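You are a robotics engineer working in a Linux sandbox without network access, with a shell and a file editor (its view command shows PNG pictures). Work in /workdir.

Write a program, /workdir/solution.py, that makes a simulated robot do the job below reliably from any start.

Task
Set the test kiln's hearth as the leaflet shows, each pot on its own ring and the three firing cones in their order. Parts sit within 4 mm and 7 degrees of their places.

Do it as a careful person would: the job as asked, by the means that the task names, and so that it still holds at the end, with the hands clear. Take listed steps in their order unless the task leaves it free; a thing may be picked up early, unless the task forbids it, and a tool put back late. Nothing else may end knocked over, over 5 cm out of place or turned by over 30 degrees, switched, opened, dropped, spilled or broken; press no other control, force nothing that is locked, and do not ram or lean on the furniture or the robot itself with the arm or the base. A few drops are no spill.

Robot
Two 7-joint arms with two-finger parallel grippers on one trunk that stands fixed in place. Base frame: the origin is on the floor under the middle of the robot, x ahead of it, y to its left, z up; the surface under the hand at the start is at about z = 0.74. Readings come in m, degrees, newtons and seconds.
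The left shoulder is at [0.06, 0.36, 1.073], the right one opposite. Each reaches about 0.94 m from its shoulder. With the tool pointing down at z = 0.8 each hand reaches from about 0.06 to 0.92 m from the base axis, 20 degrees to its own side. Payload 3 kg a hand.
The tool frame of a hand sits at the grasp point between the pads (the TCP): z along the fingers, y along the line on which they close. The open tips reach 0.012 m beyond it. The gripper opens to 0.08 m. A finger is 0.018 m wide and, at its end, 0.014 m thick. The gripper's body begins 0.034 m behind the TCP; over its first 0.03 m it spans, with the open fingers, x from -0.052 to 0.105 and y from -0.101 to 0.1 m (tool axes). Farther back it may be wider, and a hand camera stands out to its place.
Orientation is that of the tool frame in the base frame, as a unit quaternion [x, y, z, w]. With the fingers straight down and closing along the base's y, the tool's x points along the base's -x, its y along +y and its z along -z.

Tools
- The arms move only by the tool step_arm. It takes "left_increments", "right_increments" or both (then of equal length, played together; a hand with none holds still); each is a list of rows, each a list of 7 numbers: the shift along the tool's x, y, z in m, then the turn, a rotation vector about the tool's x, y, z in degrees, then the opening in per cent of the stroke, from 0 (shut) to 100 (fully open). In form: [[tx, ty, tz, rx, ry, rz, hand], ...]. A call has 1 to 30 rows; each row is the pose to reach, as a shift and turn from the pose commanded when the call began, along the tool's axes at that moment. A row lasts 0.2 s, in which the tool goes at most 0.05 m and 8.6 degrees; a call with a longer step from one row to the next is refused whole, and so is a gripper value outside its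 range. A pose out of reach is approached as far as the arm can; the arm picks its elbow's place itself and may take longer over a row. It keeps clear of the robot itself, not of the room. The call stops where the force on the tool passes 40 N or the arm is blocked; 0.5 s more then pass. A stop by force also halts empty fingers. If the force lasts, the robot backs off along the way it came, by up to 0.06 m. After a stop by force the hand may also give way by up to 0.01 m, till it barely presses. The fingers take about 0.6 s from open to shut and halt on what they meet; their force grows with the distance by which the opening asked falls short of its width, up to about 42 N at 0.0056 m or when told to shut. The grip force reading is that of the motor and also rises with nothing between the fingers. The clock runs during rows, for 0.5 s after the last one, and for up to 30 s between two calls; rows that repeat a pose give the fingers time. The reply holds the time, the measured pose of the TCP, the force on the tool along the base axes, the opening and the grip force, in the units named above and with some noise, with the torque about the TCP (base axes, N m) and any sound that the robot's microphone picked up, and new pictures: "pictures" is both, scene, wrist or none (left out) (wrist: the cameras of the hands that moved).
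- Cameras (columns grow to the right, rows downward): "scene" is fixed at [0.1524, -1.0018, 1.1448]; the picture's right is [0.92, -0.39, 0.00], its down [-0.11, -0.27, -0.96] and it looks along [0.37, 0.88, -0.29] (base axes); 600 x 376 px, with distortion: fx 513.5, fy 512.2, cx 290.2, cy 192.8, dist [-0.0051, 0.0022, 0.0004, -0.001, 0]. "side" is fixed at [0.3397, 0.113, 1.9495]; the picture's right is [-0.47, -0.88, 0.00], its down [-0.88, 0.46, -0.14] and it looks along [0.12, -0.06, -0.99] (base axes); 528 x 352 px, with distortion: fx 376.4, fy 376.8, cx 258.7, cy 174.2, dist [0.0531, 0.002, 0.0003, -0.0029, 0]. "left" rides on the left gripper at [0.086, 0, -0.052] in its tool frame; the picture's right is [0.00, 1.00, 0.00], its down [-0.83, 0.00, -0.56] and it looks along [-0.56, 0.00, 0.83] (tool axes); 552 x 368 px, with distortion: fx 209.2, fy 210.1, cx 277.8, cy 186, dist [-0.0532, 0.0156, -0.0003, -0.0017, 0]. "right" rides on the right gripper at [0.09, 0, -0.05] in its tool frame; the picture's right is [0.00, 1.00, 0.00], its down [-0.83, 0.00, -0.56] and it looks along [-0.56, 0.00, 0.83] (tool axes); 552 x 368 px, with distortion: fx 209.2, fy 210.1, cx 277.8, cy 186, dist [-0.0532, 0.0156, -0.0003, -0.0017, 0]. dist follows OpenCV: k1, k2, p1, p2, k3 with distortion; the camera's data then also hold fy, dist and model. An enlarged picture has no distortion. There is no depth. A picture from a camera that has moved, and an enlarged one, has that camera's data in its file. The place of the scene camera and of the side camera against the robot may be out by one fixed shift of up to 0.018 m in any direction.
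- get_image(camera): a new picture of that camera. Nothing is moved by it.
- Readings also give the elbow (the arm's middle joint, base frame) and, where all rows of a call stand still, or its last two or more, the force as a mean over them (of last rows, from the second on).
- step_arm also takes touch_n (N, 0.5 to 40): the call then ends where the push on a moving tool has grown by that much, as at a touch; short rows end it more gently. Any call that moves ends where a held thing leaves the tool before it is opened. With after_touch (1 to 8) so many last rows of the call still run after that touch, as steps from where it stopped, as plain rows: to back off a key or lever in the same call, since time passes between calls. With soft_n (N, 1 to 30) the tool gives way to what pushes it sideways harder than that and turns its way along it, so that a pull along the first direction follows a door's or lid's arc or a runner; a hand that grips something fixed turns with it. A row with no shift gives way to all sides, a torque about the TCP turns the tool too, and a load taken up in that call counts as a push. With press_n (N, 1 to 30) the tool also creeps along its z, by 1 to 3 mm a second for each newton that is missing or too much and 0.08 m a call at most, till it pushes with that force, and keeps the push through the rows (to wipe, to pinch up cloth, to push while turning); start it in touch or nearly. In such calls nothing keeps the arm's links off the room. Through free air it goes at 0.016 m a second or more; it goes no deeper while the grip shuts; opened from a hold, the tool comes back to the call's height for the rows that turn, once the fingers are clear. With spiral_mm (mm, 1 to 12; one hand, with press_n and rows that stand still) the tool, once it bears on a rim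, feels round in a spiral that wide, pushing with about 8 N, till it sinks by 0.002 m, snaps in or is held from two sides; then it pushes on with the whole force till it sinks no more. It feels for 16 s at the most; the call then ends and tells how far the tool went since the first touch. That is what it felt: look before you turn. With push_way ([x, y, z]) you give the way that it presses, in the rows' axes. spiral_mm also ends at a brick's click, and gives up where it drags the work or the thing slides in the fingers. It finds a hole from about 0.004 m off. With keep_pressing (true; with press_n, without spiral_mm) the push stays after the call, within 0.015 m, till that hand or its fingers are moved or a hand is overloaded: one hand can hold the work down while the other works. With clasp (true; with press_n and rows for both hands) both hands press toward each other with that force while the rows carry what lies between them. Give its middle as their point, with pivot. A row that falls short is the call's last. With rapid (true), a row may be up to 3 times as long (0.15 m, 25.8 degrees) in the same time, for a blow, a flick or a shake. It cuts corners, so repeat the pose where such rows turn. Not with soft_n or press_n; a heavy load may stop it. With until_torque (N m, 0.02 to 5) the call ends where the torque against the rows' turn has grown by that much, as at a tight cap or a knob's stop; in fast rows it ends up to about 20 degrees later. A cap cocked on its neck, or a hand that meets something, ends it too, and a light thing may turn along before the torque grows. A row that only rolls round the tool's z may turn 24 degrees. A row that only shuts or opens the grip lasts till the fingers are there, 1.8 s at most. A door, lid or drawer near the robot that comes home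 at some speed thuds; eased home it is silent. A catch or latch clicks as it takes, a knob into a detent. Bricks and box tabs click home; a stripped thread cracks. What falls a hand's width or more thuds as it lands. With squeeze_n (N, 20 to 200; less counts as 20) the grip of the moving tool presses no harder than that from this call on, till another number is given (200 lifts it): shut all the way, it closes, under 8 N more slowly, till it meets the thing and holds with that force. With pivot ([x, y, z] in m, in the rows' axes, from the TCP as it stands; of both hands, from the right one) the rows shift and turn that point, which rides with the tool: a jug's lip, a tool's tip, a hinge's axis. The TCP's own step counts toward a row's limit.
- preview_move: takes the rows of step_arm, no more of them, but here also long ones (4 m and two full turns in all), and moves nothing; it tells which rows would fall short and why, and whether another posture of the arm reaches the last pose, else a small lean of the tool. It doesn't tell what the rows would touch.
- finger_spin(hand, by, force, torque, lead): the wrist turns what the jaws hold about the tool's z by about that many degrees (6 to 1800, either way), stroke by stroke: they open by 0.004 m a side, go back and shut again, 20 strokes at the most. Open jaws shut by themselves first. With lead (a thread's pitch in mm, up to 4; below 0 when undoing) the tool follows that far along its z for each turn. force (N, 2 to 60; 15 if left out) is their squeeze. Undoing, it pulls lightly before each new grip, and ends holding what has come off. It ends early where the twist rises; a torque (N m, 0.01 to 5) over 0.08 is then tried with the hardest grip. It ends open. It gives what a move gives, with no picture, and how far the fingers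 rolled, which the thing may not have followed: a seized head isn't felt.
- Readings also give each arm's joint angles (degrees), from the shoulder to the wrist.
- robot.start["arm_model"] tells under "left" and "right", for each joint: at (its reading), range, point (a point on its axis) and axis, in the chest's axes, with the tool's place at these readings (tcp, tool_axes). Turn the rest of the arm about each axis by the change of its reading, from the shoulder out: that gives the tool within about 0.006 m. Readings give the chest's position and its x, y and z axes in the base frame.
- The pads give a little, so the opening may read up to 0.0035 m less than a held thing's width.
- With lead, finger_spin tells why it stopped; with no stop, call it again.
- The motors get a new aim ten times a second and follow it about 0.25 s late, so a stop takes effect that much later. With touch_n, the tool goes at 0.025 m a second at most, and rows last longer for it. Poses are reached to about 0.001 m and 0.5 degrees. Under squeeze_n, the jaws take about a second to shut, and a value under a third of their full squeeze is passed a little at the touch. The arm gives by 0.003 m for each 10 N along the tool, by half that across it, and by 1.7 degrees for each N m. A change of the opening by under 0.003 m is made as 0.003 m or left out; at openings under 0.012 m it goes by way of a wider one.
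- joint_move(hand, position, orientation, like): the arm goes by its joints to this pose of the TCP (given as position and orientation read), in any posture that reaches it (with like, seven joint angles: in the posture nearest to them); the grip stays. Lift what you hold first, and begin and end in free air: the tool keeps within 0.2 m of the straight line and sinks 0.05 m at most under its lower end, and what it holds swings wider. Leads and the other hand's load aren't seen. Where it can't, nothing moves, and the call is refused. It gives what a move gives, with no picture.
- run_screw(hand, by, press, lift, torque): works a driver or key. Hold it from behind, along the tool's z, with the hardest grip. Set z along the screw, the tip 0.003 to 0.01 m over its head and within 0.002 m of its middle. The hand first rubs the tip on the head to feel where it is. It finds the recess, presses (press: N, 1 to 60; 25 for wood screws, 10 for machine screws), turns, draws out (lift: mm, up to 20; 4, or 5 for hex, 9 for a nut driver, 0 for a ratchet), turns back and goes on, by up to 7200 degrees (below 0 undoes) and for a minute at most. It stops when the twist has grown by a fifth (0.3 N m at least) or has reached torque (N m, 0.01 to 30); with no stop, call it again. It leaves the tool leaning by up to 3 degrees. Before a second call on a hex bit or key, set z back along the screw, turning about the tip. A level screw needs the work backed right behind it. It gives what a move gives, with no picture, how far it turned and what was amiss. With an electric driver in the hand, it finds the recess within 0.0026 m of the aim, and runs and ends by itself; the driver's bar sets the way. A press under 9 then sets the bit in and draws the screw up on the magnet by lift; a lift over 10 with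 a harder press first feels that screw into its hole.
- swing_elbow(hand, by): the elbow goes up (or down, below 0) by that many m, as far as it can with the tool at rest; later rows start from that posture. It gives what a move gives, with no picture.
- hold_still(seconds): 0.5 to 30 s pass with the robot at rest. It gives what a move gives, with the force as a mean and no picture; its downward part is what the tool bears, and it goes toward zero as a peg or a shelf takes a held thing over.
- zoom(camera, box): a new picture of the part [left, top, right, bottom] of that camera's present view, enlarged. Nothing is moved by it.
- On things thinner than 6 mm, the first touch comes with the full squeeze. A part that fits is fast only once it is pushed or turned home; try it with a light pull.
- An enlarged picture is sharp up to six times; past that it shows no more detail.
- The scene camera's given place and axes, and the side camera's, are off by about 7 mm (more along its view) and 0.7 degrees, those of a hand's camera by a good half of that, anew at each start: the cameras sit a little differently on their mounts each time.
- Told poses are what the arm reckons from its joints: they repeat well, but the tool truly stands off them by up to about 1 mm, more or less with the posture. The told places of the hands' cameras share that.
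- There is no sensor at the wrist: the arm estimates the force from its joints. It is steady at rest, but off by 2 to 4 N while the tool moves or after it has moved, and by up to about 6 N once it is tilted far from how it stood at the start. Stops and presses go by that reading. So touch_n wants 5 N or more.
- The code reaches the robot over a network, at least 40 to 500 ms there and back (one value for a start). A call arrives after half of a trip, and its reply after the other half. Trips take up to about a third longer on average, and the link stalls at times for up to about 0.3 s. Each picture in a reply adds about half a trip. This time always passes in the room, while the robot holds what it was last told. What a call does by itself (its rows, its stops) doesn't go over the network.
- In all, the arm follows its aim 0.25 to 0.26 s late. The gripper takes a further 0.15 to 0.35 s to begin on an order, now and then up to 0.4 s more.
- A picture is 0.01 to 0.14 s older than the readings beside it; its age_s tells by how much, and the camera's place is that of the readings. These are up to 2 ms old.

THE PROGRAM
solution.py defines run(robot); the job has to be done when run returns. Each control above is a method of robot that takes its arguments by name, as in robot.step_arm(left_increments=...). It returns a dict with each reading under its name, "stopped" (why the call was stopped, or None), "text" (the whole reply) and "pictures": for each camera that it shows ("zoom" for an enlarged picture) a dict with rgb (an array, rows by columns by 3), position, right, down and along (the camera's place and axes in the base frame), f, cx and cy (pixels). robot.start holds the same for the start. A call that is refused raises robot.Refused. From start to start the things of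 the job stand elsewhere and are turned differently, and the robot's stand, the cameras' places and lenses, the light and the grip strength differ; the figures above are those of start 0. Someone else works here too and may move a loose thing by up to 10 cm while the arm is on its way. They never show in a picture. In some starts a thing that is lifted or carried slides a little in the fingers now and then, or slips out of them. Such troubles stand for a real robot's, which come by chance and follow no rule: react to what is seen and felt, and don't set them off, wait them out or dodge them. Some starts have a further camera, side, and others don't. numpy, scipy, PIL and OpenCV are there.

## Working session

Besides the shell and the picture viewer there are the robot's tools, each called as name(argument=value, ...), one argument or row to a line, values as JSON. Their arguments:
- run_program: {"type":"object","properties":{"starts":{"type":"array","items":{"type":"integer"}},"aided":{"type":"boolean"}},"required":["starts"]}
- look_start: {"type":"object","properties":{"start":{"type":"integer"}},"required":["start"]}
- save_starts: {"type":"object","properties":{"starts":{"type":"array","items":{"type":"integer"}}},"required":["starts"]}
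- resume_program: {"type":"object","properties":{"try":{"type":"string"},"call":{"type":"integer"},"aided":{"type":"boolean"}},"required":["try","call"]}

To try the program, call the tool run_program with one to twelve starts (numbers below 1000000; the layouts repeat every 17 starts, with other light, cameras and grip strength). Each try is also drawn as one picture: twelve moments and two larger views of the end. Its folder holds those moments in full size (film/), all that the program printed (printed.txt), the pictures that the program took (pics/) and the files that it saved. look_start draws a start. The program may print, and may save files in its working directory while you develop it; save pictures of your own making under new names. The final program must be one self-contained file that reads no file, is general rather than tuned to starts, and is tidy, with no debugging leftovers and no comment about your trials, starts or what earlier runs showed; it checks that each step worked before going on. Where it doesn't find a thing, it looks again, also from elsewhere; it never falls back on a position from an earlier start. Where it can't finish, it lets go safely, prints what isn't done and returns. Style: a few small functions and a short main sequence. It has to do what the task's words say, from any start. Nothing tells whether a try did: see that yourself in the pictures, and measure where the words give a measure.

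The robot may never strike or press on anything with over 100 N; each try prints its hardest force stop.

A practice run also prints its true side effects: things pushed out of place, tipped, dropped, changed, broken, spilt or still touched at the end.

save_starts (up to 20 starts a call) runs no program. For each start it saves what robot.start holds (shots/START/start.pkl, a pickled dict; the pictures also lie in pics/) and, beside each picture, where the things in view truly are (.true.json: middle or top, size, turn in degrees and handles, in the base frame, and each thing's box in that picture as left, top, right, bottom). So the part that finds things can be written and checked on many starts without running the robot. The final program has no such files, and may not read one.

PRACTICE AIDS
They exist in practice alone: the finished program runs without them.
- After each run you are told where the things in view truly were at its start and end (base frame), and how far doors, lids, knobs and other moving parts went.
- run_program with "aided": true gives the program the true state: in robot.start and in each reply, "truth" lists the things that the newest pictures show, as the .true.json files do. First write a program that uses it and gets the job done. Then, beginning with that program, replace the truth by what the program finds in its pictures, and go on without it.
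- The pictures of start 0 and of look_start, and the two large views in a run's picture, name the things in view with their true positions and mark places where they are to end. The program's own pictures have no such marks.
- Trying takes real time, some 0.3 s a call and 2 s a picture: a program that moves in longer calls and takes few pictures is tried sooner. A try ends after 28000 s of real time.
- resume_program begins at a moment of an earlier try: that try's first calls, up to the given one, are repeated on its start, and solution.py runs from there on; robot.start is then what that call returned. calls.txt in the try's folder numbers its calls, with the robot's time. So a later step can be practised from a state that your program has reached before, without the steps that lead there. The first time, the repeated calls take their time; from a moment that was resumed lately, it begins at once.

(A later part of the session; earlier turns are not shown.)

View /workdir/runs/021_start12/film.png

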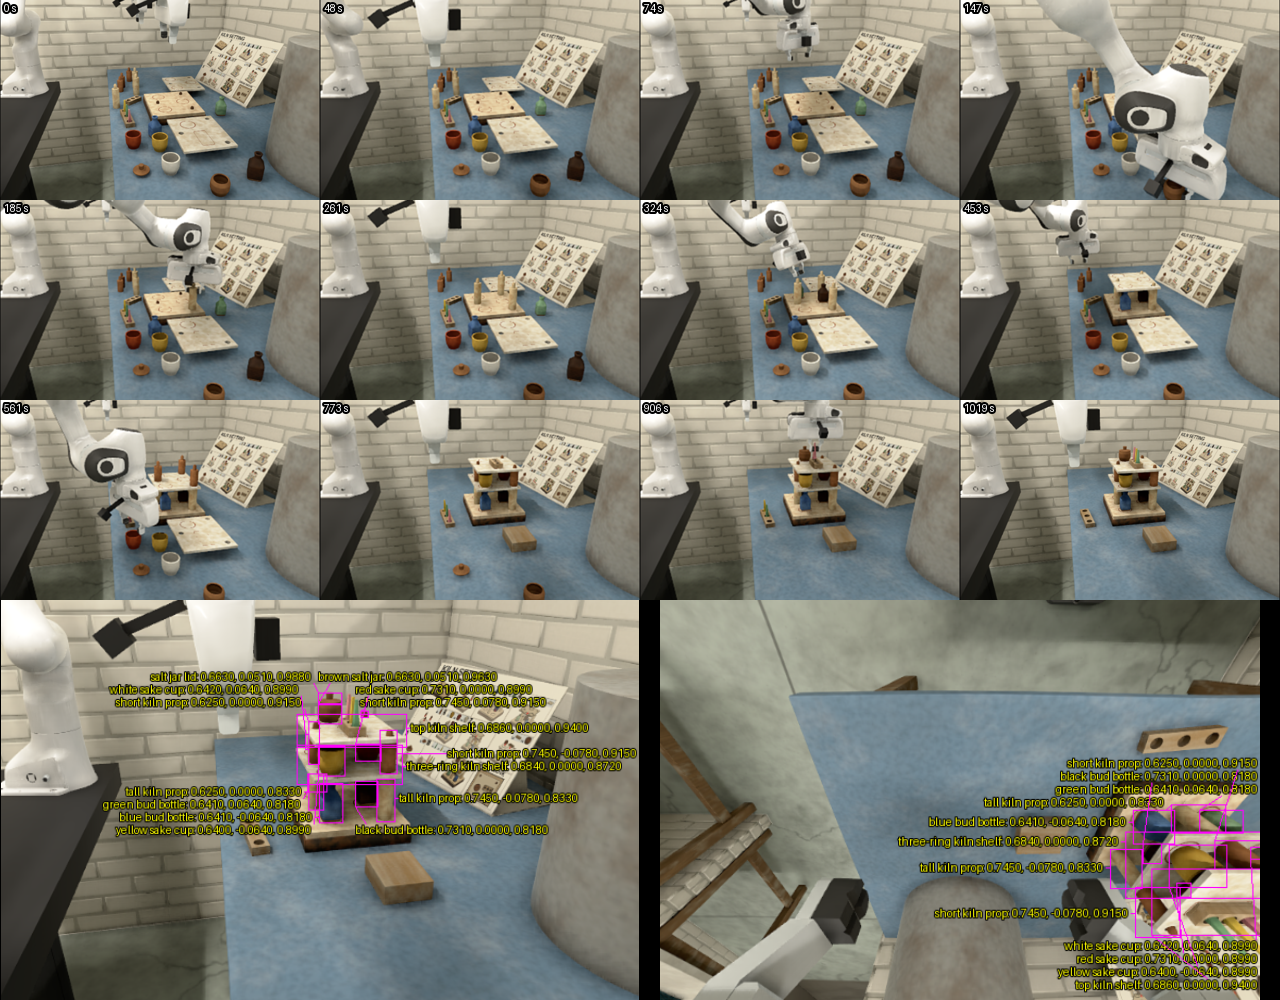

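```bash
cd /workdir && rm -rf dev/src_v2 && cp -r src dev/src_v2 && tail -12 runs/021_start12/trace.txt | cut -c1-200 && cat dev/show.py && python3 dev/show.py -c 3 runs/021_start12 497 498 499 500 501 502
```

```text
487   fit green cone held share 1.00 moved [0.1, 0.1, 0.6] tilt 0.5 dyaw -0.1 z 0.9767 
489   settle 2 [-0.1, -0.2, -0.3]
490    STOP stopped in row 17 (right hand): the force on the tool changed by as much as was asked; the [0.6845, -0.0665, 0.9886] [-1.2, 0.2, 2.4] 0.0084
493   fit green cone  share 0.81 moved [-1.5, 0.9, 0.0] tilt 0.0 dyaw 1.0 z 0.9490 
493 inspect 
497   fit cone holder  share 0.99 moved [-0.7, 0.4, 0.0] tilt 0.0 dyaw 0.0 z 0.9440 
498   fit jar  share 1.00 moved [-0.3, 0.6, 0.0] tilt 0.0 dyaw 0.0 z 0.9440 ('err', [-0.4, 0.9, 0.0], 0, '')
499   fit lid  share 0.92 moved [-0.2, 0.6, 0.0] tilt 0.0 dyaw 0.0 z 0.9750 ('err', [-0.4, 0.5, 0.0], 0, '')
500   fit pink cone  share 0.77 moved [0.8, -0.8, 0.0] tilt 0.0 dyaw -1.3 z 0.9490 
501   fit yellow cone  share 0.81 moved [0.5, -1.7, 0.0] tilt 0.0 dyaw -1.2 z 0.9490 
502   fit green cone  share 0.76 moved [-0.3, -0.9, 0.0] tilt 0.0 dyaw -1.7 z 0.9490 
503 end elbow y 0.4749 hearth [6.84638351e-01 2.87114777e-04 7.40013933e-01] cpu 59 real 776
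from load import *
a=sys.argv[1:]; kw={}
while a[0].startswith('-'):
    k=a.pop(0)
    if k=='-c': kw['cols']=int(a.pop(0))
    if k=='-s': kw['scale']=float(a.pop(0))
    if k=='-b': kw['which']='before'
    if k=='-n': kw['over']=False
showcalls(loadrun('runs/'+a[0]),set(map(int,a[1:])),**kw)Traceback (most recent call last):
  File "/workdir/dev/show.py", line 9, in <module>
    showcalls(loadrun('runs/'+a[0]),set(map(int,a[1:])),**kw)
              ~~~~~~~^^^^^^^^^^^^^^
  File "/workdir/dev/load.py", line 30, in loadrun
    D=pickle.load(open(d+'/log.pkl','rb'))
                  ~~~~^^^^^^^^^^^^^^^^^^^
FileNotFoundError: [Errno 2] No such file or directory: 'runs/runs/021_start12/log.pkl'
```

View /tmp/m.png

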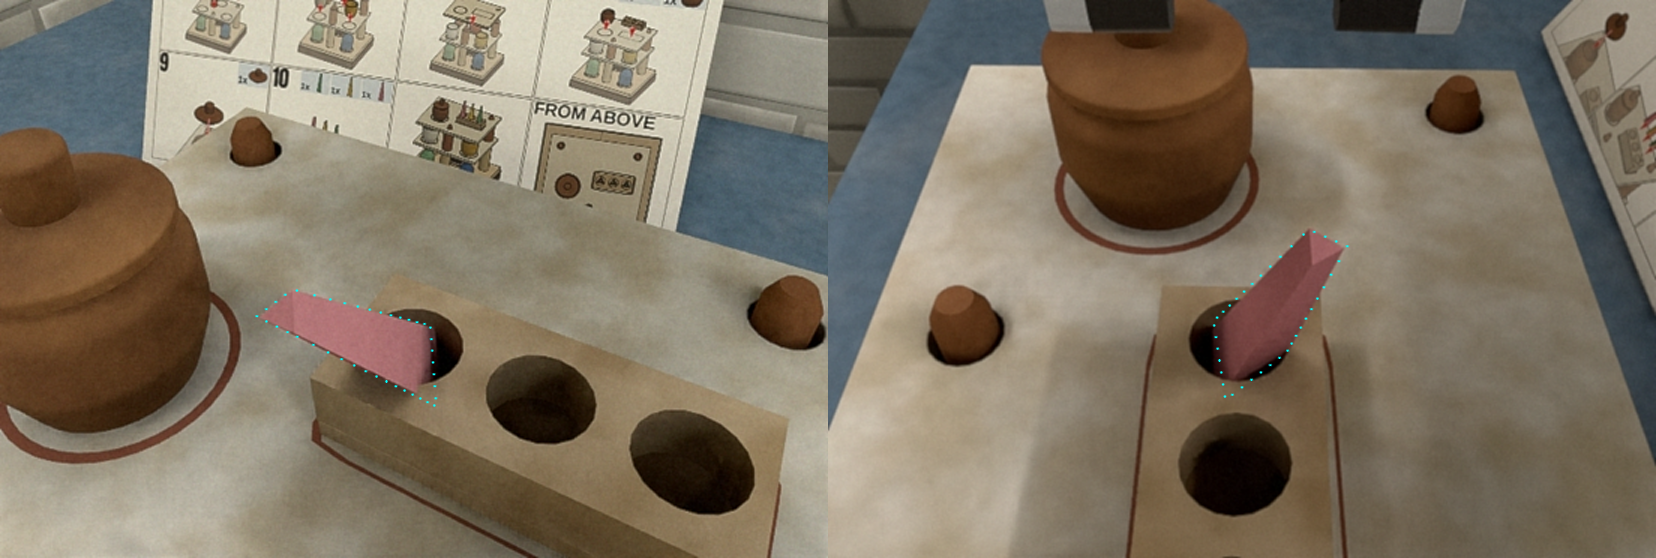

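```bash
cd /workdir && python3 dev/show.py -c 3 021_start12 497 498 499 500 501 502
```

```text
(no output)
```

View /tmp/m.png

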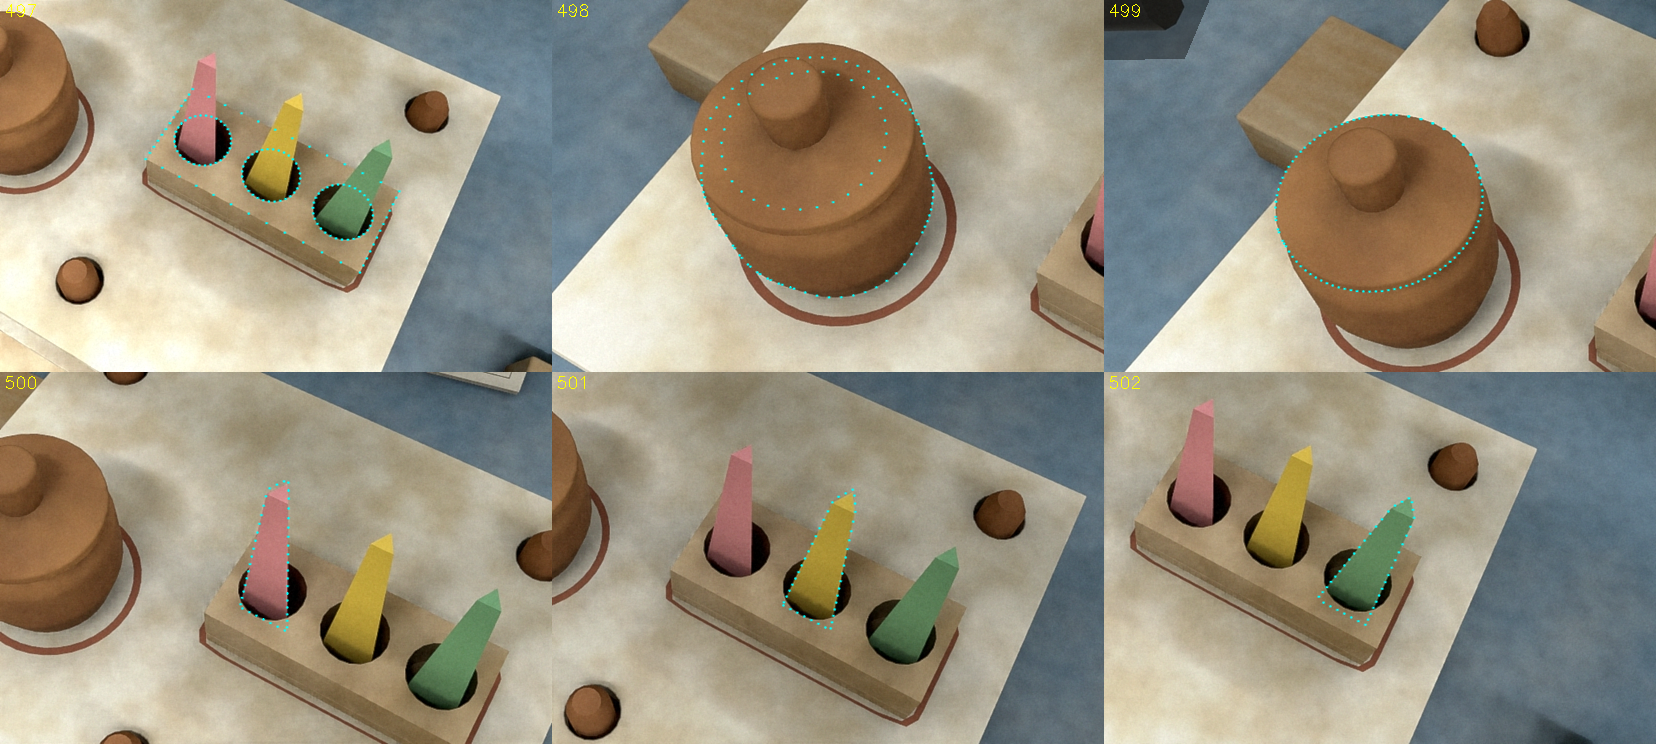

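run_program(
  starts=[102,103,104,105,106,107,108,109,110,111,112,113],
  aided=true,
)

```text
start 102: the program ran to its end; ended at 870 s after 532 calls; force stops 0; side effects: none; picture: runs/022_start102/film.png
truly, at the start (base frame, m): tall kiln prop middle [0.464, 0.43, 0.793], turned 45.0 degrees; tall kiln prop middle [0.464, 0.054, 0.793], turned -161.0 degrees; tall kiln prop middle [0.713, 0.093, 0.793], turned -66.0 degrees; green bud bottle middle [0.748, -0.073, 0.778], turned 137.0 degrees; black bud bottle middle [0.384, -0.342, 0.778], turned 93.0 degrees; blue bud bottle middle [0.475, -0.197, 0.778], turned 37.0 degrees; three-ring kiln shelf middle [0.577, 0.235, 0.779], turned -87.0 degrees; short kiln prop middle [0.799, 0.042, 0.779], turned -106.0 degrees; short kiln prop middle [0.442, 0.294, 0.779], turned 46.0 degrees; short kiln prop middle [0.41, 0.216, 0.779], turned -105.0 degrees; white sake cup middle [0.565, -0.507, 0.763], turned 172.0 degrees; red sake cup middle [0.457, -0.301, 0.763], turned 154.0 degrees; yellow sake cup middle [0.383, -0.22, 0.763], turned 3.0 degrees; top kiln shelf middle [0.62, -0.265, 0.779], turned -90.0 degrees; brown salt jar middle [0.484, -0.407, 0.759], turned 88.0 degrees; salt jar lid middle [0.651, -0.493, 0.753], turned 178.0 degrees
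truly, at the end (base frame, m): tall kiln prop middle [0.525, 0.0, 0.833], turned -15.0 degrees; tall kiln prop middle [0.644, -0.078, 0.833], turned -175.0 degrees; tall kiln prop middle [0.645, 0.078, 0.833], turned -81.0 degrees; green bud bottle middle [0.542, 0.064, 0.818], turned 0.0 degrees; black bud bottle middle [0.631, 0.0, 0.818], turned 90.0 degrees; blue bud bottle middle [0.54, -0.063, 0.818], turned 90.0 degrees; three-ring kiln shelf middle [0.584, 0.0, 0.872], turned -90.0 degrees; short kiln prop middle [0.644, -0.078, 0.915], turned -18.0 degrees; short kiln prop middle [0.525, 0.0, 0.915], turned 15.0 degrees; short kiln prop middle [0.645, 0.078, 0.915], turned -120.0 degrees; white sake cup middle [0.542, 0.065, 0.899], turned -171.0 degrees; red sake cup middle [0.632, 0.001, 0.899], turned 154.0 degrees; yellow sake cup middle [0.54, -0.064, 0.899], turned 78.0 degrees; top kiln shelf middle [0.585, 0.0, 0.94], turned -90.0 degrees; brown salt jar middle [0.563, 0.051, 0.963], turned 134.0 degrees; salt jar lid middle [0.563, 0.051, 0.988], turned -122.0 degrees
the short prop slipped from the fingers

start 103: the program ran to its end; ended at 988 s after 529 calls; force stops 0; side effects: none; picture: runs/022_start103/film.png
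truly, at the start (base frame, m): tall kiln prop middle [0.457, 0.108, 0.793], turned -40.0 degrees; tall kiln prop middle [0.38, 0.465, 0.793], turned 152.0 degrees; tall kiln prop middle [0.54, 0.239, 0.793], turned -58.0 degrees; green bud bottle middle [0.5, -0.213, 0.778], turned -69.0 degrees; black bud bottle middle [0.373, -0.152, 0.778], turned 109.0 degrees; blue bud bottle middle [0.75, -0.006, 0.778], turned 158.0 degrees; three-ring kiln shelf middle [0.672, 0.347, 0.779], turned -84.0 degrees; short kiln prop middle [0.455, 0.285, 0.779], turned 7.0 degrees; short kiln prop middle [0.568, 0.185, 0.779], turned -26.0 degrees; short kiln prop middle [0.4, 0.19, 0.779], turned -18.0 degrees; white sake cup middle [0.387, -0.327, 0.763], turned 47.0 degrees; red sake cup middle [0.447, -0.429, 0.763], turned -137.0 degrees; yellow sake cup middle [0.472, -0.134, 0.763], turned 68.0 degrees; top kiln shelf middle [0.632, -0.236, 0.779], turned -91.0 degrees; brown salt jar middle [0.619, -0.436, 0.759], turned -10.0 degrees; salt jar lid middle [0.688, -0.339, 0.753], turned 59.0 degrees
truly, at the end (base frame, m): tall kiln prop middle [0.645, -0.028, 0.833], turned -55.0 degrees; tall kiln prop middle [0.524, 0.05, 0.833], turned 107.0 degrees; tall kiln prop middle [0.645, 0.128, 0.833], turned -58.0 degrees; green bud bottle middle [0.541, 0.114, 0.818], turned -90.0 degrees; black bud bottle middle [0.631, 0.05, 0.818], turned 91.0 degrees; blue bud bottle middle [0.54, -0.013, 0.818], turned -90.0 degrees; three-ring kiln shelf middle [0.585, 0.051, 0.872], turned -90.0 degrees; short kiln prop middle [0.524, 0.05, 0.915], turned -9.0 degrees; short kiln prop middle [0.645, -0.027, 0.915], turned -11.0 degrees; short kiln prop middle [0.644, 0.129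, 0.915], turned -3.0 degrees; white sake cup middle [0.541, 0.115, 0.899], turned 47.0 degrees; red sake cup middle [0.63, 0.051, 0.899], turned -33.0 degrees; yellow sake cup middle [0.541, -0.014, 0.899], turned 144.0 degrees; top kiln shelf middle [0.585, 0.05, 0.94], turned -90.0 degrees; brown salt jar middle [0.563, 0.1, 0.963], turned 35.0 degrees; salt jar lid middle [0.563, 0.101, 0.988], turned 119.0 degrees
the red cup is not where it was

start 104: the program ran to its end; ended at 1086 s after 536 calls; force stops 0; side effects: none; picture: runs/022_start104/film.png
truly, at the start (base frame, m): tall kiln prop middle [0.506, 0.323, 0.793], turned 1.0 degrees; tall kiln prop middle [0.758, 0.048, 0.793], turned -113.0 degrees; tall kiln prop middle [0.434, 0.315, 0.793], turned -46.0 degrees; green bud bottle middle [0.652, -0.524, 0.778], turned 154.0 degrees; black bud bottle middle [0.724, -0.524, 0.778], turned -176.0 degrees; blue bud bottle middle [0.837, -0.149, 0.778], turned 104.0 degrees; three-ring kiln shelf middle [0.711, 0.218, 0.779], turned -67.0 degrees; short kiln prop middle [0.536, 0.136, 0.779], turned 156.0 degrees; short kiln prop middle [0.506, 0.012, 0.779], turned 13.0 degrees; short kiln prop middle [0.608, 0.388, 0.779], turned 107.0 degrees; white sake cup middle [0.527, -0.374, 0.763], turned 35.0 degrees; red sake cup middle [0.518, -0.216, 0.763], turned -85.0 degrees; yellow sake cup middle [0.537, -0.293, 0.763], turned 24.0 degrees; top kiln shelf middle [0.67, -0.315, 0.779], turned -90.0 degrees; brown salt jar middle [0.561, -0.509, 0.759], turned 102.0 degrees; salt jar lid middle [0.739, -0.44, 0.753], turned 137.0 degrees
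truly, at the end (base frame, m): tall kiln prop middle [0.575, -0.05, 0.833], turned -44.0 degrees; tall kiln prop middle [0.696, -0.128, 0.834], turned -112.0 degrees; tall kiln prop middle [0.695, 0.027, 0.833], turned -91.0 degrees; green bud bottle middle [0.592, 0.014, 0.818], turned -180.0 degrees; black bud bottle middle [0.681, -0.05, 0.818], turned -89.0 degrees; blue bud bottle middle [0.59, -0.115, 0.818], turned 180.0 degrees; three-ring kiln shelf middle [0.635, -0.05, 0.872], turned -90.0 degrees; short kiln prop middle [0.695, 0.028, 0.915], turned 156.0 degrees; short kiln prop middle [0.695, -0.128, 0.915], turned 58.0 degrees; short kiln prop middle [0.574, -0.05, 0.915], turned 2.0 degrees; white sake cup middle [0.592, 0.014, 0.899], turned 35.0 degrees; red sake cup middle [0.682, -0.05, 0.899], turned -116.0 degrees; yellow sake cup middle [0.592, -0.112, 0.899], turned 61.0 degrees; top kiln shelf middle [0.635, -0.049, 0.94], turned -90.0 degrees; brown salt jar middle [0.613, 0.001, 0.963], turned 147.0 degrees; salt jar lid middle [0.613, 0.0, 0.988], turned 105.0 degrees
the yellow cup is not where it was

start 105: the program ran to its end; ended at 951 s after 485 calls; force stops 0; side effects: none; picture: runs/022_start105/film.png
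truly, at the start (base frame, m): tall kiln prop middle [0.514, 0.369, 0.793], turned 109.0 degrees; tall kiln prop middle [0.7, 0.269, 0.793], turned 132.0 degrees; tall kiln prop middle [0.633, 0.45, 0.793], turned -113.0 degrees; green bud bottle middle [0.595, -0.255, 0.778], turned -3.0 degrees; black bud bottle middle [0.77, -0.329, 0.778], turned 103.0 degrees; blue bud bottle middle [0.619, -0.096, 0.778], turned -74.0 degrees; three-ring kiln shelf middle [0.843, 0.318, 0.779], turned -96.0 degrees; short kiln prop middle [0.573, 0.383, 0.779], turned -172.0 degrees; short kiln prop middle [0.576, 0.445, 0.779], turned 29.0 degrees; short kiln prop middle [0.63, 0.53, 0.779], turned 11.0 degrees; white sake cup middle [0.52, -0.237, 0.763], turned 115.0 degrees; red sake cup middle [0.526, -0.122, 0.763], turned -88.0 degrees; yellow sake cup middle [0.598, -0.182, 0.763], turned 178.0 degrees; top kiln shelf middle [0.77, -0.164, 0.779], turned -90.0 degrees; brown salt jar middle [0.667, -0.325, 0.759], turned 103.0 degrees; salt jar lid middle [0.733, -0.443, 0.753], turned 64.0 degrees
truly, at the end (base frame, m): tall kiln prop middle [0.796, 0.177, 0.833], turned 93.0 degrees; tall kiln prop middle [0.796, 0.022, 0.834], turned 117.0 degrees; tall kiln prop middle [0.675, 0.1, 0.833], turned -157.0 degrees; green bud bottle middle [0.692, 0.164, 0.818], turned 0.0 degrees; black bud bottle middle [0.781, 0.1, 0.818], turned 180.0 degrees; blue bud bottle middle [0.692, 0.036, 0.818], turned 0.0 degrees; three-ring kiln shelf middle [0.736, 0.1, 0.872], turned -90.0 degrees; short kiln prop middle [0.796, 0.022, 0.915], turned 84.0 degrees; short kiln prop middle [0.795, 0.178, 0.915], turned -29.0 degrees; short kiln prop middle [0.676, 0.1, 0.915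], turned -35.0 degrees; white sake cup middle [0.691, 0.163, 0.899], turned 71.0 degrees; red sake cup middle [0.782, 0.099, 0.899], turned -59.0 degrees; yellow sake cup middle [0.691, 0.036, 0.899], turned -108.0 degrees; top kiln shelf middle [0.735, 0.1, 0.94], turned -90.0 degrees; brown salt jar middle [0.714, 0.152, 0.963], turned 118.0 degrees; salt jar lid middle [0.714, 0.152, 0.988], turned 77.0 degrees
the lid is not where it was

start 106: the program ran to its end; ended at 536 s after 309 calls; force stops 0; side effects: none; picture: runs/022_start106/film.png
truly, at the start (base frame, m): tall kiln prop middle [0.755, 0.066, 0.793], turned -152.0 degrees; tall kiln prop middle [0.451, 0.187, 0.793], turned 166.0 degrees; tall kiln prop middle [0.498, 0.11, 0.793], turned 68.0 degrees; green bud bottle middle [0.623, -0.499, 0.778], turned 94.0 degrees; black bud bottle middle [0.538, -0.452, 0.778], turned -69.0 degrees; blue bud bottle middle [0.457, -0.442, 0.778], turned 171.0 degrees; three-ring kiln shelf middle [0.651, 0.301, 0.779], turned -95.0 degrees; short kiln prop middle [0.416, 0.323, 0.779], turned -119.0 degrees; short kiln prop middle [0.556, 0.134, 0.779], turned 176.0 degrees; short kiln prop middle [0.525, 0.338, 0.779], turned 70.0 degrees; white sake cup middle [0.486, -0.339, 0.763], turned -87.0 degrees; red sake cup middle [0.521, -0.196, 0.763], turned -69.0 degrees; yellow sake cup middle [0.398, -0.306, 0.763], turned -154.0 degrees; top kiln shelf middle [0.652, -0.249, 0.779], turned -92.0 degrees; brown salt jar middle [0.74, -0.516, 0.759], turned -118.0 degrees; salt jar lid middle [0.431, -0.228, 0.753], turned 99.0 degrees
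truly, at the end (base frame, m): tall kiln prop middle [0.696, -0.078, 0.833], turned -153.0 degrees; tall kiln prop middle [0.575, -0.001, 0.834], turned 160.0 degrees; tall kiln prop middle [0.696, 0.077, 0.833], turned 83.0 degrees; green bud bottle middle [0.591, 0.064, 0.818], turned 90.0 degrees; black bud bottle middle [0.68, 0.0, 0.818], turned 0.0 degrees; blue bud bottle middle [0.59, -0.064, 0.818], turned 90.0 degrees; three-ring kiln shelf middle [0.635, 0.0, 0.872], turned -90.0 degrees; short kiln prop middle [0.695, 0.078, 0.915], turned -150.0 degrees; short kiln prop middle [0.696, -0.079, 0.916], turned -169.0 degrees; short kiln prop middle [0.558, 0.382, 0.755], turned 141.0 degrees; white sake cup middle [0.486, -0.339, 0.763], turned -87.0 degrees; red sake cup middle [0.521, -0.196, 0.763], turned -69.0 degrees; yellow sake cup middle [0.398, -0.306, 0.763], turned -154.0 degrees; top kiln shelf middle [0.652, -0.249, 0.779], turned -92.0 degrees; brown salt jar middle [0.74, -0.516, 0.759], turned -118.0 degrees; salt jar lid middle [0.431, -0.228, 0.753], turned 99.0 degrees
the tall prop slipped from the fingers
the short prop slipped from the fingers
the short prop is not where it was
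Stopped because the short prop was not found again. Not set: short prop, red cup, white cup, yellow cup, top shelf, cone holder, jar, lid, pink cone, yellow cone, green cone

start 107: the program ran to its end; ended at 935 s after 522 calls; force stops 0; side effects: none; picture: runs/022_start107/film.png
truly, at the start (base frame, m): tall kiln prop middle [0.558, 0.189, 0.793], turned -163.0 degrees; tall kiln prop middle [0.405, 0.079, 0.793], turned -47.0 degrees; tall kiln prop middle [0.54, 0.114, 0.793], turned -19.0 degrees; green bud bottle middle [0.823, -0.228, 0.778], turned 79.0 degrees; black bud bottle middle [0.501, -0.415, 0.778], turned -96.0 degrees; blue bud bottle middle [0.405, 0.0, 0.778], turned -165.0 degrees; three-ring kiln shelf middle [0.717, 0.176, 0.779], turned -104.0 degrees; short kiln prop middle [0.537, 0.353, 0.779], turned 87.0 degrees; short kiln prop middle [0.48, -0.012, 0.779], turned -133.0 degrees; short kiln prop middle [0.466, 0.086, 0.779], turned 100.0 degrees; white sake cup middle [0.462, -0.232, 0.763], turned -37.0 degrees; red sake cup middle [0.545, -0.214, 0.763], turned -178.0 degrees; yellow sake cup middle [0.542, -0.301, 0.763], turned 9.0 degrees; top kiln shelf middle [0.677, -0.3, 0.779], turned -89.0 degrees; brown salt jar middle [0.67, -0.477, 0.759], turned -176.0 degrees; salt jar lid middle [0.463, -0.514, 0.753], turned -71.0 degrees
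truly, at the end (base frame, m): tall kiln prop middle [0.575, -0.05, 0.834], turned 168.0 degrees; tall kiln prop middle [0.695, -0.128, 0.834], turned -108.0 degrees; tall kiln prop middle [0.695, 0.027, 0.833], turned -35.0 degrees; green bud bottle middle [0.591, 0.014, 0.818], turned 90.0 degrees; black bud bottle middle [0.681, -0.05, 0.818], turned 179.0 degrees; blue bud bottle middle [0.59, -0.113, 0.818], turned -90.0 degrees; three-ring kiln shelf middle [0.635, -0.05, 0.872], turned -90.0 degrees; short kiln prop middle [0.575, -0.049, 0.915], turned 42.0 degrees; short kiln prop middle [0.695, -0.128, 0.915], turned -103.0 degrees; short kiln prop middle [0.695, 0.028, 0.915], turned 99.0 degrees; white sake cup middle [0.591, 0.014, 0.899], turned -37.0 degrees; red sake cup middle [0.681, -0.05, 0.899], turned -162.0 degrees; yellow sake cup middle [0.591, -0.113, 0.899], turned 114.0 degrees; top kiln shelf middle [0.635, -0.05, 0.94], turned -90.0 degrees; brown salt jar middle [0.614, 0.0, 0.963], turned -108.0 degrees; salt jar lid middle [0.613, 0.0, 0.988], turned -25.0 degrees
the jar is not where it was

start 108: the program ran to its end; ended at 734 s after 371 calls; force stops 0; side effects: none; picture: runs/022_start108/film.png
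truly, at the start (base frame, m): tall kiln prop middle [0.614, 0.165, 0.793], turned -26.0 degrees; tall kiln prop middle [0.569, 0.102, 0.793], turned 98.0 degrees; tall kiln prop middle [0.767, 0.336, 0.793], turned -85.0 degrees; green bud bottle middle [0.893, -0.408, 0.778], turned -15.0 degrees; black bud bottle middle [0.823, -0.521, 0.778], turned -131.0 degrees; blue bud bottle middle [0.714, -0.28, 0.778], turned 125.0 degrees; three-ring kiln shelf middle [0.895, 0.228, 0.779], turned -90.0 degrees; short kiln prop middle [0.552, 0.188, 0.779], turned 45.0 degrees; short kiln prop middle [0.685, 0.192, 0.779], turned -8.0 degrees; short kiln prop middle [0.546, -0.024, 0.779], turned 55.0 degrees; white sake cup middle [0.72, -0.402, 0.763], turned -97.0 degrees; red sake cup middle [0.609, -0.175, 0.763], turned -95.0 degrees; yellow sake cup middle [0.596, -0.277, 0.763], turned -64.0 degrees; top kiln shelf middle [0.856, -0.251, 0.779], turned -95.0 degrees; brown salt jar middle [0.719, -0.492, 0.759], turned -156.0 degrees; salt jar lid middle [0.809, -0.399, 0.753], turned -171.0 degrees
truly, at the end (base frame, m): tall kiln prop middle [0.845, 0.079, 0.833], turned -11.0 degrees; tall kiln prop middle [0.844, -0.078, 0.834], turned 98.0 degrees; tall kiln prop middle [0.726, 0.0, 0.833], turned -115.0 degrees; green bud bottle middle [0.741, 0.065, 0.818], turned -91.0 degrees; black bud bottle middle [0.831, 0.0, 0.818], turned -90.0 degrees; blue bud bottle middle [0.74, -0.064, 0.818], turned 0.0 degrees; three-ring kiln shelf middle [0.785, 0.0, 0.872], turned -90.0 degrees; short kiln prop middle [0.844, 0.079, 0.915], turned 59.0 degrees; short kiln prop middle [0.725, 0.0, 0.915], turned -23.0 degrees; short kiln prop middle [0.845, -0.077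, 0.915], turned 71.0 degrees; white sake cup middle [0.742, 0.065, 0.899], turned -98.0 degrees; red sake cup middle [0.831, 0.0, 0.899], turned -35.0 degrees; yellow sake cup middle [0.74, -0.063, 0.899], turned 11.0 degrees; top kiln shelf middle [0.786, -0.001, 0.94], turned -90.0 degrees; brown salt jar middle [0.719, -0.492, 0.759], turned -156.0 degrees; salt jar lid middle [0.626, -0.46, 0.753], turned -86.0 degrees
Stopped because no way was found to take the cone holder to its place. Not set: cone holder, jar, lid, pink cone, yellow cone, green cone

start 109: the program ran to its end; ended at 933 s after 540 calls; force stops 0; side effects: none; picture: runs/022_start109/film.png
truly, at the start (base frame, m): tall kiln prop middle [0.606, 0.113, 0.793], turned -6.0 degrees; tall kiln prop middle [0.554, 0.421, 0.793], turned 174.0 degrees; tall kiln prop middle [0.596, 0.245, 0.793], turned 87.0 degrees; green bud bottle middle [0.65, -0.25, 0.778], turned 20.0 degrees; black bud bottle middle [0.685, -0.342, 0.778], turned -13.0 degrees; blue bud bottle middle [0.61, -0.07, 0.778], turned 11.0 degrees; three-ring kiln shelf middle [0.832, 0.292, 0.779], turned -84.0 degrees; short kiln prop middle [0.673, 0.3, 0.779], turned 129.0 degrees; short kiln prop middle [0.642, 0.185, 0.779], turned -56.0 degrees; short kiln prop middle [0.78, 0.45, 0.779], turned -143.0 degrees; white sake cup middle [0.62, -0.172, 0.763], turned -163.0 degrees; red sake cup middle [0.577, -0.289, 0.763], turned -31.0 degrees; yellow sake cup middle [0.54, -0.208, 0.763], turned 8.0 degrees; top kiln shelf middle [0.792, -0.192, 0.779], turned -89.0 degrees; brown salt jar middle [0.726, -0.448, 0.759], turned 110.0 degrees; salt jar lid middle [0.842, -0.389, 0.753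], turned 119.0 degrees
truly, at the end (base frame, m): tall kiln prop middle [0.796, -0.027, 0.833], turned -21.0 degrees; tall kiln prop middle [0.675, 0.05, 0.834], turned 143.0 degrees; green bud bottle middle [0.692, 0.114, 0.818], turned 0.0 degrees; black bud bottle middle [0.781, 0.05, 0.818], turned 89.0 degrees; blue bud bottle middle [0.691, -0.013, 0.818], turned -1.0 degrees; three-ring kiln shelf middle [0.736, 0.05, 0.872], turned -90.0 degrees; short kiln prop middle [0.796, 0.127, 0.915], turned 145.0 degrees; short kiln prop middle [0.795, -0.029, 0.915], turned -55.0 degrees; short kiln prop middle [0.675, 0.05, 0.915], turned -175.0 degrees; white sake cup middle [0.692, 0.112, 0.899], turned 163.0 degrees; red sake cup middle [0.782, 0.051, 0.899], turned -31.0 degrees; yellow sake cup middle [0.691, -0.013, 0.899], turned 83.0 degrees; top kiln shelf middle [0.735, 0.05, 0.94], turned -90.0 degrees; brown salt jar middle [0.714, 0.099, 0.963], turned 140.0 degrees; salt jar lid middle [0.713, 0.099, 0.988], turned 134.0 degrees; cone plaque middle [0.735, 0.008, 0.953], turned -90.0 degrees

start 110: the program ran to its end; ended at 1082 s after 592 calls; force stops 0; side effects: none; picture: runs/022_start110/film.png
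truly, at the start (base frame, m): tall kiln prop middle [0.622, 0.17, 0.793], turned -132.0 degrees; tall kiln prop middle [0.585, 0.324, 0.793], turned 174.0 degrees; tall kiln prop middle [0.644, 0.34, 0.793], turned -113.0 degrees; green bud bottle middle [0.568, -0.174, 0.778], turned 109.0 degrees; black bud bottle middle [0.69, -0.534, 0.778], turned 179.0 degrees; blue bud bottle middle [0.502, -0.032, 0.778], turned -176.0 degrees; three-ring kiln shelf middle [0.827, 0.247, 0.779], turned -108.0 degrees; short kiln prop middle [0.611, 0.239, 0.779], turned 139.0 degrees; short kiln prop middle [0.606, -0.028, 0.779], turned 158.0 degrees; short kiln prop middle [0.523, 0.187, 0.779], turned 123.0 degrees; white sake cup middle [0.838, -0.532, 0.763], turned -111.0 degrees; red sake cup middle [0.577, -0.316, 0.763], turned 44.0 degrees; yellow sake cup middle [0.556, -0.442, 0.763], turned -81.0 degrees; top kiln shelf middle [0.812, -0.22, 0.779], turned -88.0 degrees; brown salt jar middle [0.667, -0.403, 0.759], turned -16.0 degrees; salt jar lid middle [0.855, -0.439, 0.753], turned -11.0 degrees
truly, at the end (base frame, m): tall kiln prop middle [0.794, -0.078, 0.833], turned -162.0 degrees; tall kiln prop middle [0.795, 0.077, 0.834], turned 130.0 degrees; tall kiln prop middle [0.675, -0.001, 0.833], turned -143.0 degrees; green bud bottle middle [0.691, 0.064, 0.818], turned 90.0 degrees; black bud bottle middle [0.781, -0.001, 0.818], turned -180.0 degrees; blue bud bottle middle [0.691, -0.063, 0.818], turned -90.0 degrees; three-ring kiln shelf middle [0.735, 0.0, 0.872], turned -90.0 degrees; short kiln prop middle [0.675, 0.0, 0.915], turned 122.0 degrees; short kiln prop middle [0.796, -0.078, 0.915], turned -142.0 degrees; short kiln prop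 middle [0.795, 0.077, 0.915], turned 92.0 degrees; white sake cup middle [0.69, 0.064, 0.899], turned -141.0 degrees; red sake cup middle [0.782, 0.0, 0.899], turned 60.0 degrees; yellow sake cup middle [0.69, -0.064, 0.899], turned 25.0 degrees; top kiln shelf middle [0.736, 0.0, 0.94], turned -90.0 degrees; brown salt jar middle [0.712, 0.052, 0.963], turned 13.0 degrees; salt jar lid middle [0.712, 0.052, 0.988], turned 34.0 degrees
the short prop slipped from the fingers

start 111: the program ran to its end; ended at 901 s after 512 calls; force stops 0; side effects: none; picture: runs/022_start111/film.png
truly, at the start (base frame, m): tall kiln prop middle [0.762, 0.086, 0.793], turned -127.0 degrees; tall kiln prop middle [0.497, 0.144, 0.793], turned -128.0 degrees; tall kiln prop middle [0.468, 0.215, 0.793], turned 175.0 degrees; green bud bottle middle [0.668, -0.428, 0.778], turned -104.0 degrees; black bud bottle middle [0.526, -0.41, 0.778], turned -116.0 degrees; blue bud bottle middle [0.432, -0.389, 0.778], turned 40.0 degrees; three-ring kiln shelf middle [0.712, 0.27, 0.779], turned -72.0 degrees; short kiln prop middle [0.511, 0.304, 0.779], turned 169.0 degrees; short kiln prop middle [0.516, 0.032, 0.779], turned 7.0 degrees; short kiln prop middle [0.421, 0.347, 0.779], turned -51.0 degrees; white sake cup middle [0.507, -0.531, 0.763], turned 167.0 degrees; red sake cup middle [0.516, -0.186, 0.763], turned 24.0 degrees; yellow sake cup middle [0.512, -0.3, 0.763], turned 30.0 degrees; top kiln shelf middle [0.673, -0.258, 0.779], turned -93.0 degrees; brown salt jar middle [0.762, -0.454, 0.759], turned -71.0 degrees; salt jar lid middle [0.839, -0.097, 0.753], turned 116.0 degrees
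truly, at the end (base frame, m): tall kiln prop middle [0.695, -0.077, 0.833], turned -142.0 degrees; tall kiln prop middle [0.695, 0.078, 0.834], turned -97.0 degrees; tall kiln prop middle [0.575, 0.0, 0.833], turned 160.0 degrees; green bud bottle middle [0.59, 0.064, 0.818], turned -89.0 degrees; black bud bottle middle [0.68, 0.0, 0.818], turned -89.0 degrees; blue bud bottle middle [0.591, -0.064, 0.818], turned 0.0 degrees; three-ring kiln shelf middle [0.635, -0.001, 0.872], turned -90.0 degrees; short kiln prop middle [0.695, 0.079, 0.915], turned 154.0 degrees; short kiln prop middle [0.694, -0.077, 0.915], turned 67.0 degrees; short kiln prop middle [0.575, 0.001, 0.915], turned -81.0 degrees; white sake cup middle [0.591, 0.064, 0.899], turned -177.0 degrees; red sake cup middle [0.681, -0.001, 0.899], turned -22.0 degrees; yellow sake cup middle [0.591, -0.063, 0.899], turned 45.0 degrees; top kiln shelf middle [0.636, 0.001, 0.94], turned -90.0 degrees; brown salt jar middle [0.613, 0.05, 0.963], turned -11.0 degrees; salt jar lid middle [0.613, 0.05, 0.988], turned 86.0 degrees

start 112: the program ran to its end; ended at 960 s after 527 calls; force stops 0; side effects: none; picture: runs/022_start112/film.png
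truly, at the start (base frame, m): tall kiln prop middle [0.458, -0.003, 0.793], turned -165.0 degrees; tall kiln prop middle [0.426, 0.344, 0.793], turned 141.0 degrees; tall kiln prop middle [0.518, 0.379, 0.793], turned 79.0 degrees; green bud bottle middle [0.487, -0.244, 0.778], turned -109.0 degrees; black bud bottle middle [0.407, -0.309, 0.778], turned -172.0 degrees; blue bud bottle middle [0.499, -0.178, 0.778], turned -3.0 degrees; three-ring kiln shelf middle [0.664, 0.278, 0.779], turned -100.0 degrees; short kiln prop middle [0.402, 0.169, 0.779], turned -56.0 degrees; short kiln prop middle [0.392, 0.44, 0.779], turned -13.0 degrees; short kiln prop middle [0.603, 0.445, 0.779], turned 98.0 degrees; white sake cup middle [0.456, -0.371, 0.763], turned 176.0 degrees; red sake cup middle [0.403, -0.132, 0.763], turned -79.0 degrees; yellow sake cup middle [0.46, -0.471, 0.763], turned -147.0 degrees; top kiln shelf middle [0.629, -0.17, 0.779], turned -87.0 degrees; brown salt jar middle [0.534, -0.336, 0.759], turned -173.0 degrees; salt jar lid middle [0.635, -0.435, 0.753], turned 80.0 degrees
truly, at the end (base frame, m): tall kiln prop middle [0.645, -0.029, 0.833], turned 144.0 degrees; tall kiln prop middle [0.645, 0.127, 0.833], turned 111.0 degrees; tall kiln prop middle [0.525, 0.049, 0.833], turned 48.0 degrees; green bud bottle middle [0.542, 0.115, 0.818], turned 180.0 degrees; black bud bottle middle [0.632, 0.05, 0.818], turned 177.0 degrees; blue bud bottle middle [0.54, -0.014, 0.818], turned 90.0 degrees; three-ring kiln shelf middle [0.586, 0.05, 0.872], turned -90.0 degrees; short kiln prop middle [0.645, -0.029, 0.915], turned -56.0 degrees; short kiln prop middle [0.645, 0.128, 0.915], turned -44.0 degrees; short kiln prop middle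 [0.525, 0.05, 0.915], turned 52.0 degrees; white sake cup middle [0.542, 0.115, 0.899], turned 177.0 degrees; red sake cup middle [0.63, 0.049, 0.899], turned -107.0 degrees; yellow sake cup middle [0.541, -0.014, 0.899], turned -43.0 degrees; top kiln shelf middle [0.585, 0.05, 0.94], turned -90.0 degrees; brown salt jar middle [0.563, 0.1, 0.963], turned -128.0 degrees; salt jar lid middle [0.563, 0.1, 0.988], turned 122.0 degrees
the tall prop slipped from the fingers

start 113: the program ran to its end; ended at 713 s after 347 calls; force stops 0; side effects: none; picture: runs/022_start113/film.png
truly, at the start (base frame, m): tall kiln prop middle [0.601, 0.0, 0.793], turned -125.0 degrees; tall kiln prop middle [0.531, 0.046, 0.793], turned 16.0 degrees; tall kiln prop middle [0.62, 0.4, 0.793], turned 70.0 degrees; green bud bottle middle [0.882, -0.464, 0.778], turned -96.0 degrees; black bud bottle middle [0.791, -0.544, 0.778], turned 25.0 degrees; blue bud bottle middle [0.89, -0.154, 0.778], turned 71.0 degrees; three-ring kiln shelf middle [0.781, 0.242, 0.779], turned -82.0 degrees; short kiln prop middle [0.578, 0.215, 0.779], turned -76.0 degrees; short kiln prop middle [0.538, 0.137, 0.779], turned -159.0 degrees; short kiln prop middle [0.569, 0.266, 0.779], turned 95.0 degrees; white sake cup middle [0.694, -0.601, 0.763], turned -13.0 degrees; red sake cup middle [0.558, -0.252, 0.763], turned 20.0 degrees; yellow sake cup middle [0.556, -0.355, 0.763], turned -123.0 degrees; top kiln shelf middle [0.704, -0.287, 0.779], turned -99.0 degrees; brown salt jar middle [0.857, -0.324, 0.759], turned 55.0 degrees; salt jar lid middle [0.64, -0.458, 0.753], turned 173.0 degrees
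truly, at the end (base frame, m): tall kiln prop middle [0.795, -0.128, 0.833], turned -170.0 degrees; tall kiln prop middle [0.795, 0.027, 0.833], turned 16.0 degrees; tall kiln prop middle [0.675, -0.05, 0.833], turned 40.0 degrees; green bud bottle middle [0.692, 0.014, 0.818], turned -91.0 degrees; black bud bottle middle [0.782, -0.05, 0.818], turned 91.0 degrees; blue bud bottle middle [0.691, -0.115, 0.818], turned 90.0 degrees; three-ring kiln shelf middle [0.735, -0.05, 0.872], turned -90.0 degrees; short kiln prop middle [0.795, 0.029, 0.915], turned 165.0 degrees; short kiln prop middle [0.795, -0.128, 0.916], turned 171.0 degrees; short kiln prop middle [0.674, -0.05, 0.916], turned 80.0 degrees; white sake cup middle [0.721, -0.646, 0.763], turned 25.0 degrees; red sake cup middle [0.781, -0.049, 0.899], turned 35.0 degrees; yellow sake cup middle [0.556, -0.355, 0.763], turned -123.0 degrees; top kiln shelf middle [0.704, -0.287, 0.779], turned -99.0 degrees; brown salt jar middle [0.857, -0.324, 0.759], turned 55.0 degrees; salt jar lid middle [0.621, -0.509, 0.753], turned 137.0 degrees
the cone holder slipped from the fingers
the white cup slipped from the fingers
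Stopped because no way was found to take the white cup to its place. Not set: white cup, yellow cup, top shelf, cone holder, jar, lid, pink cone, yellow cone, green cone
```

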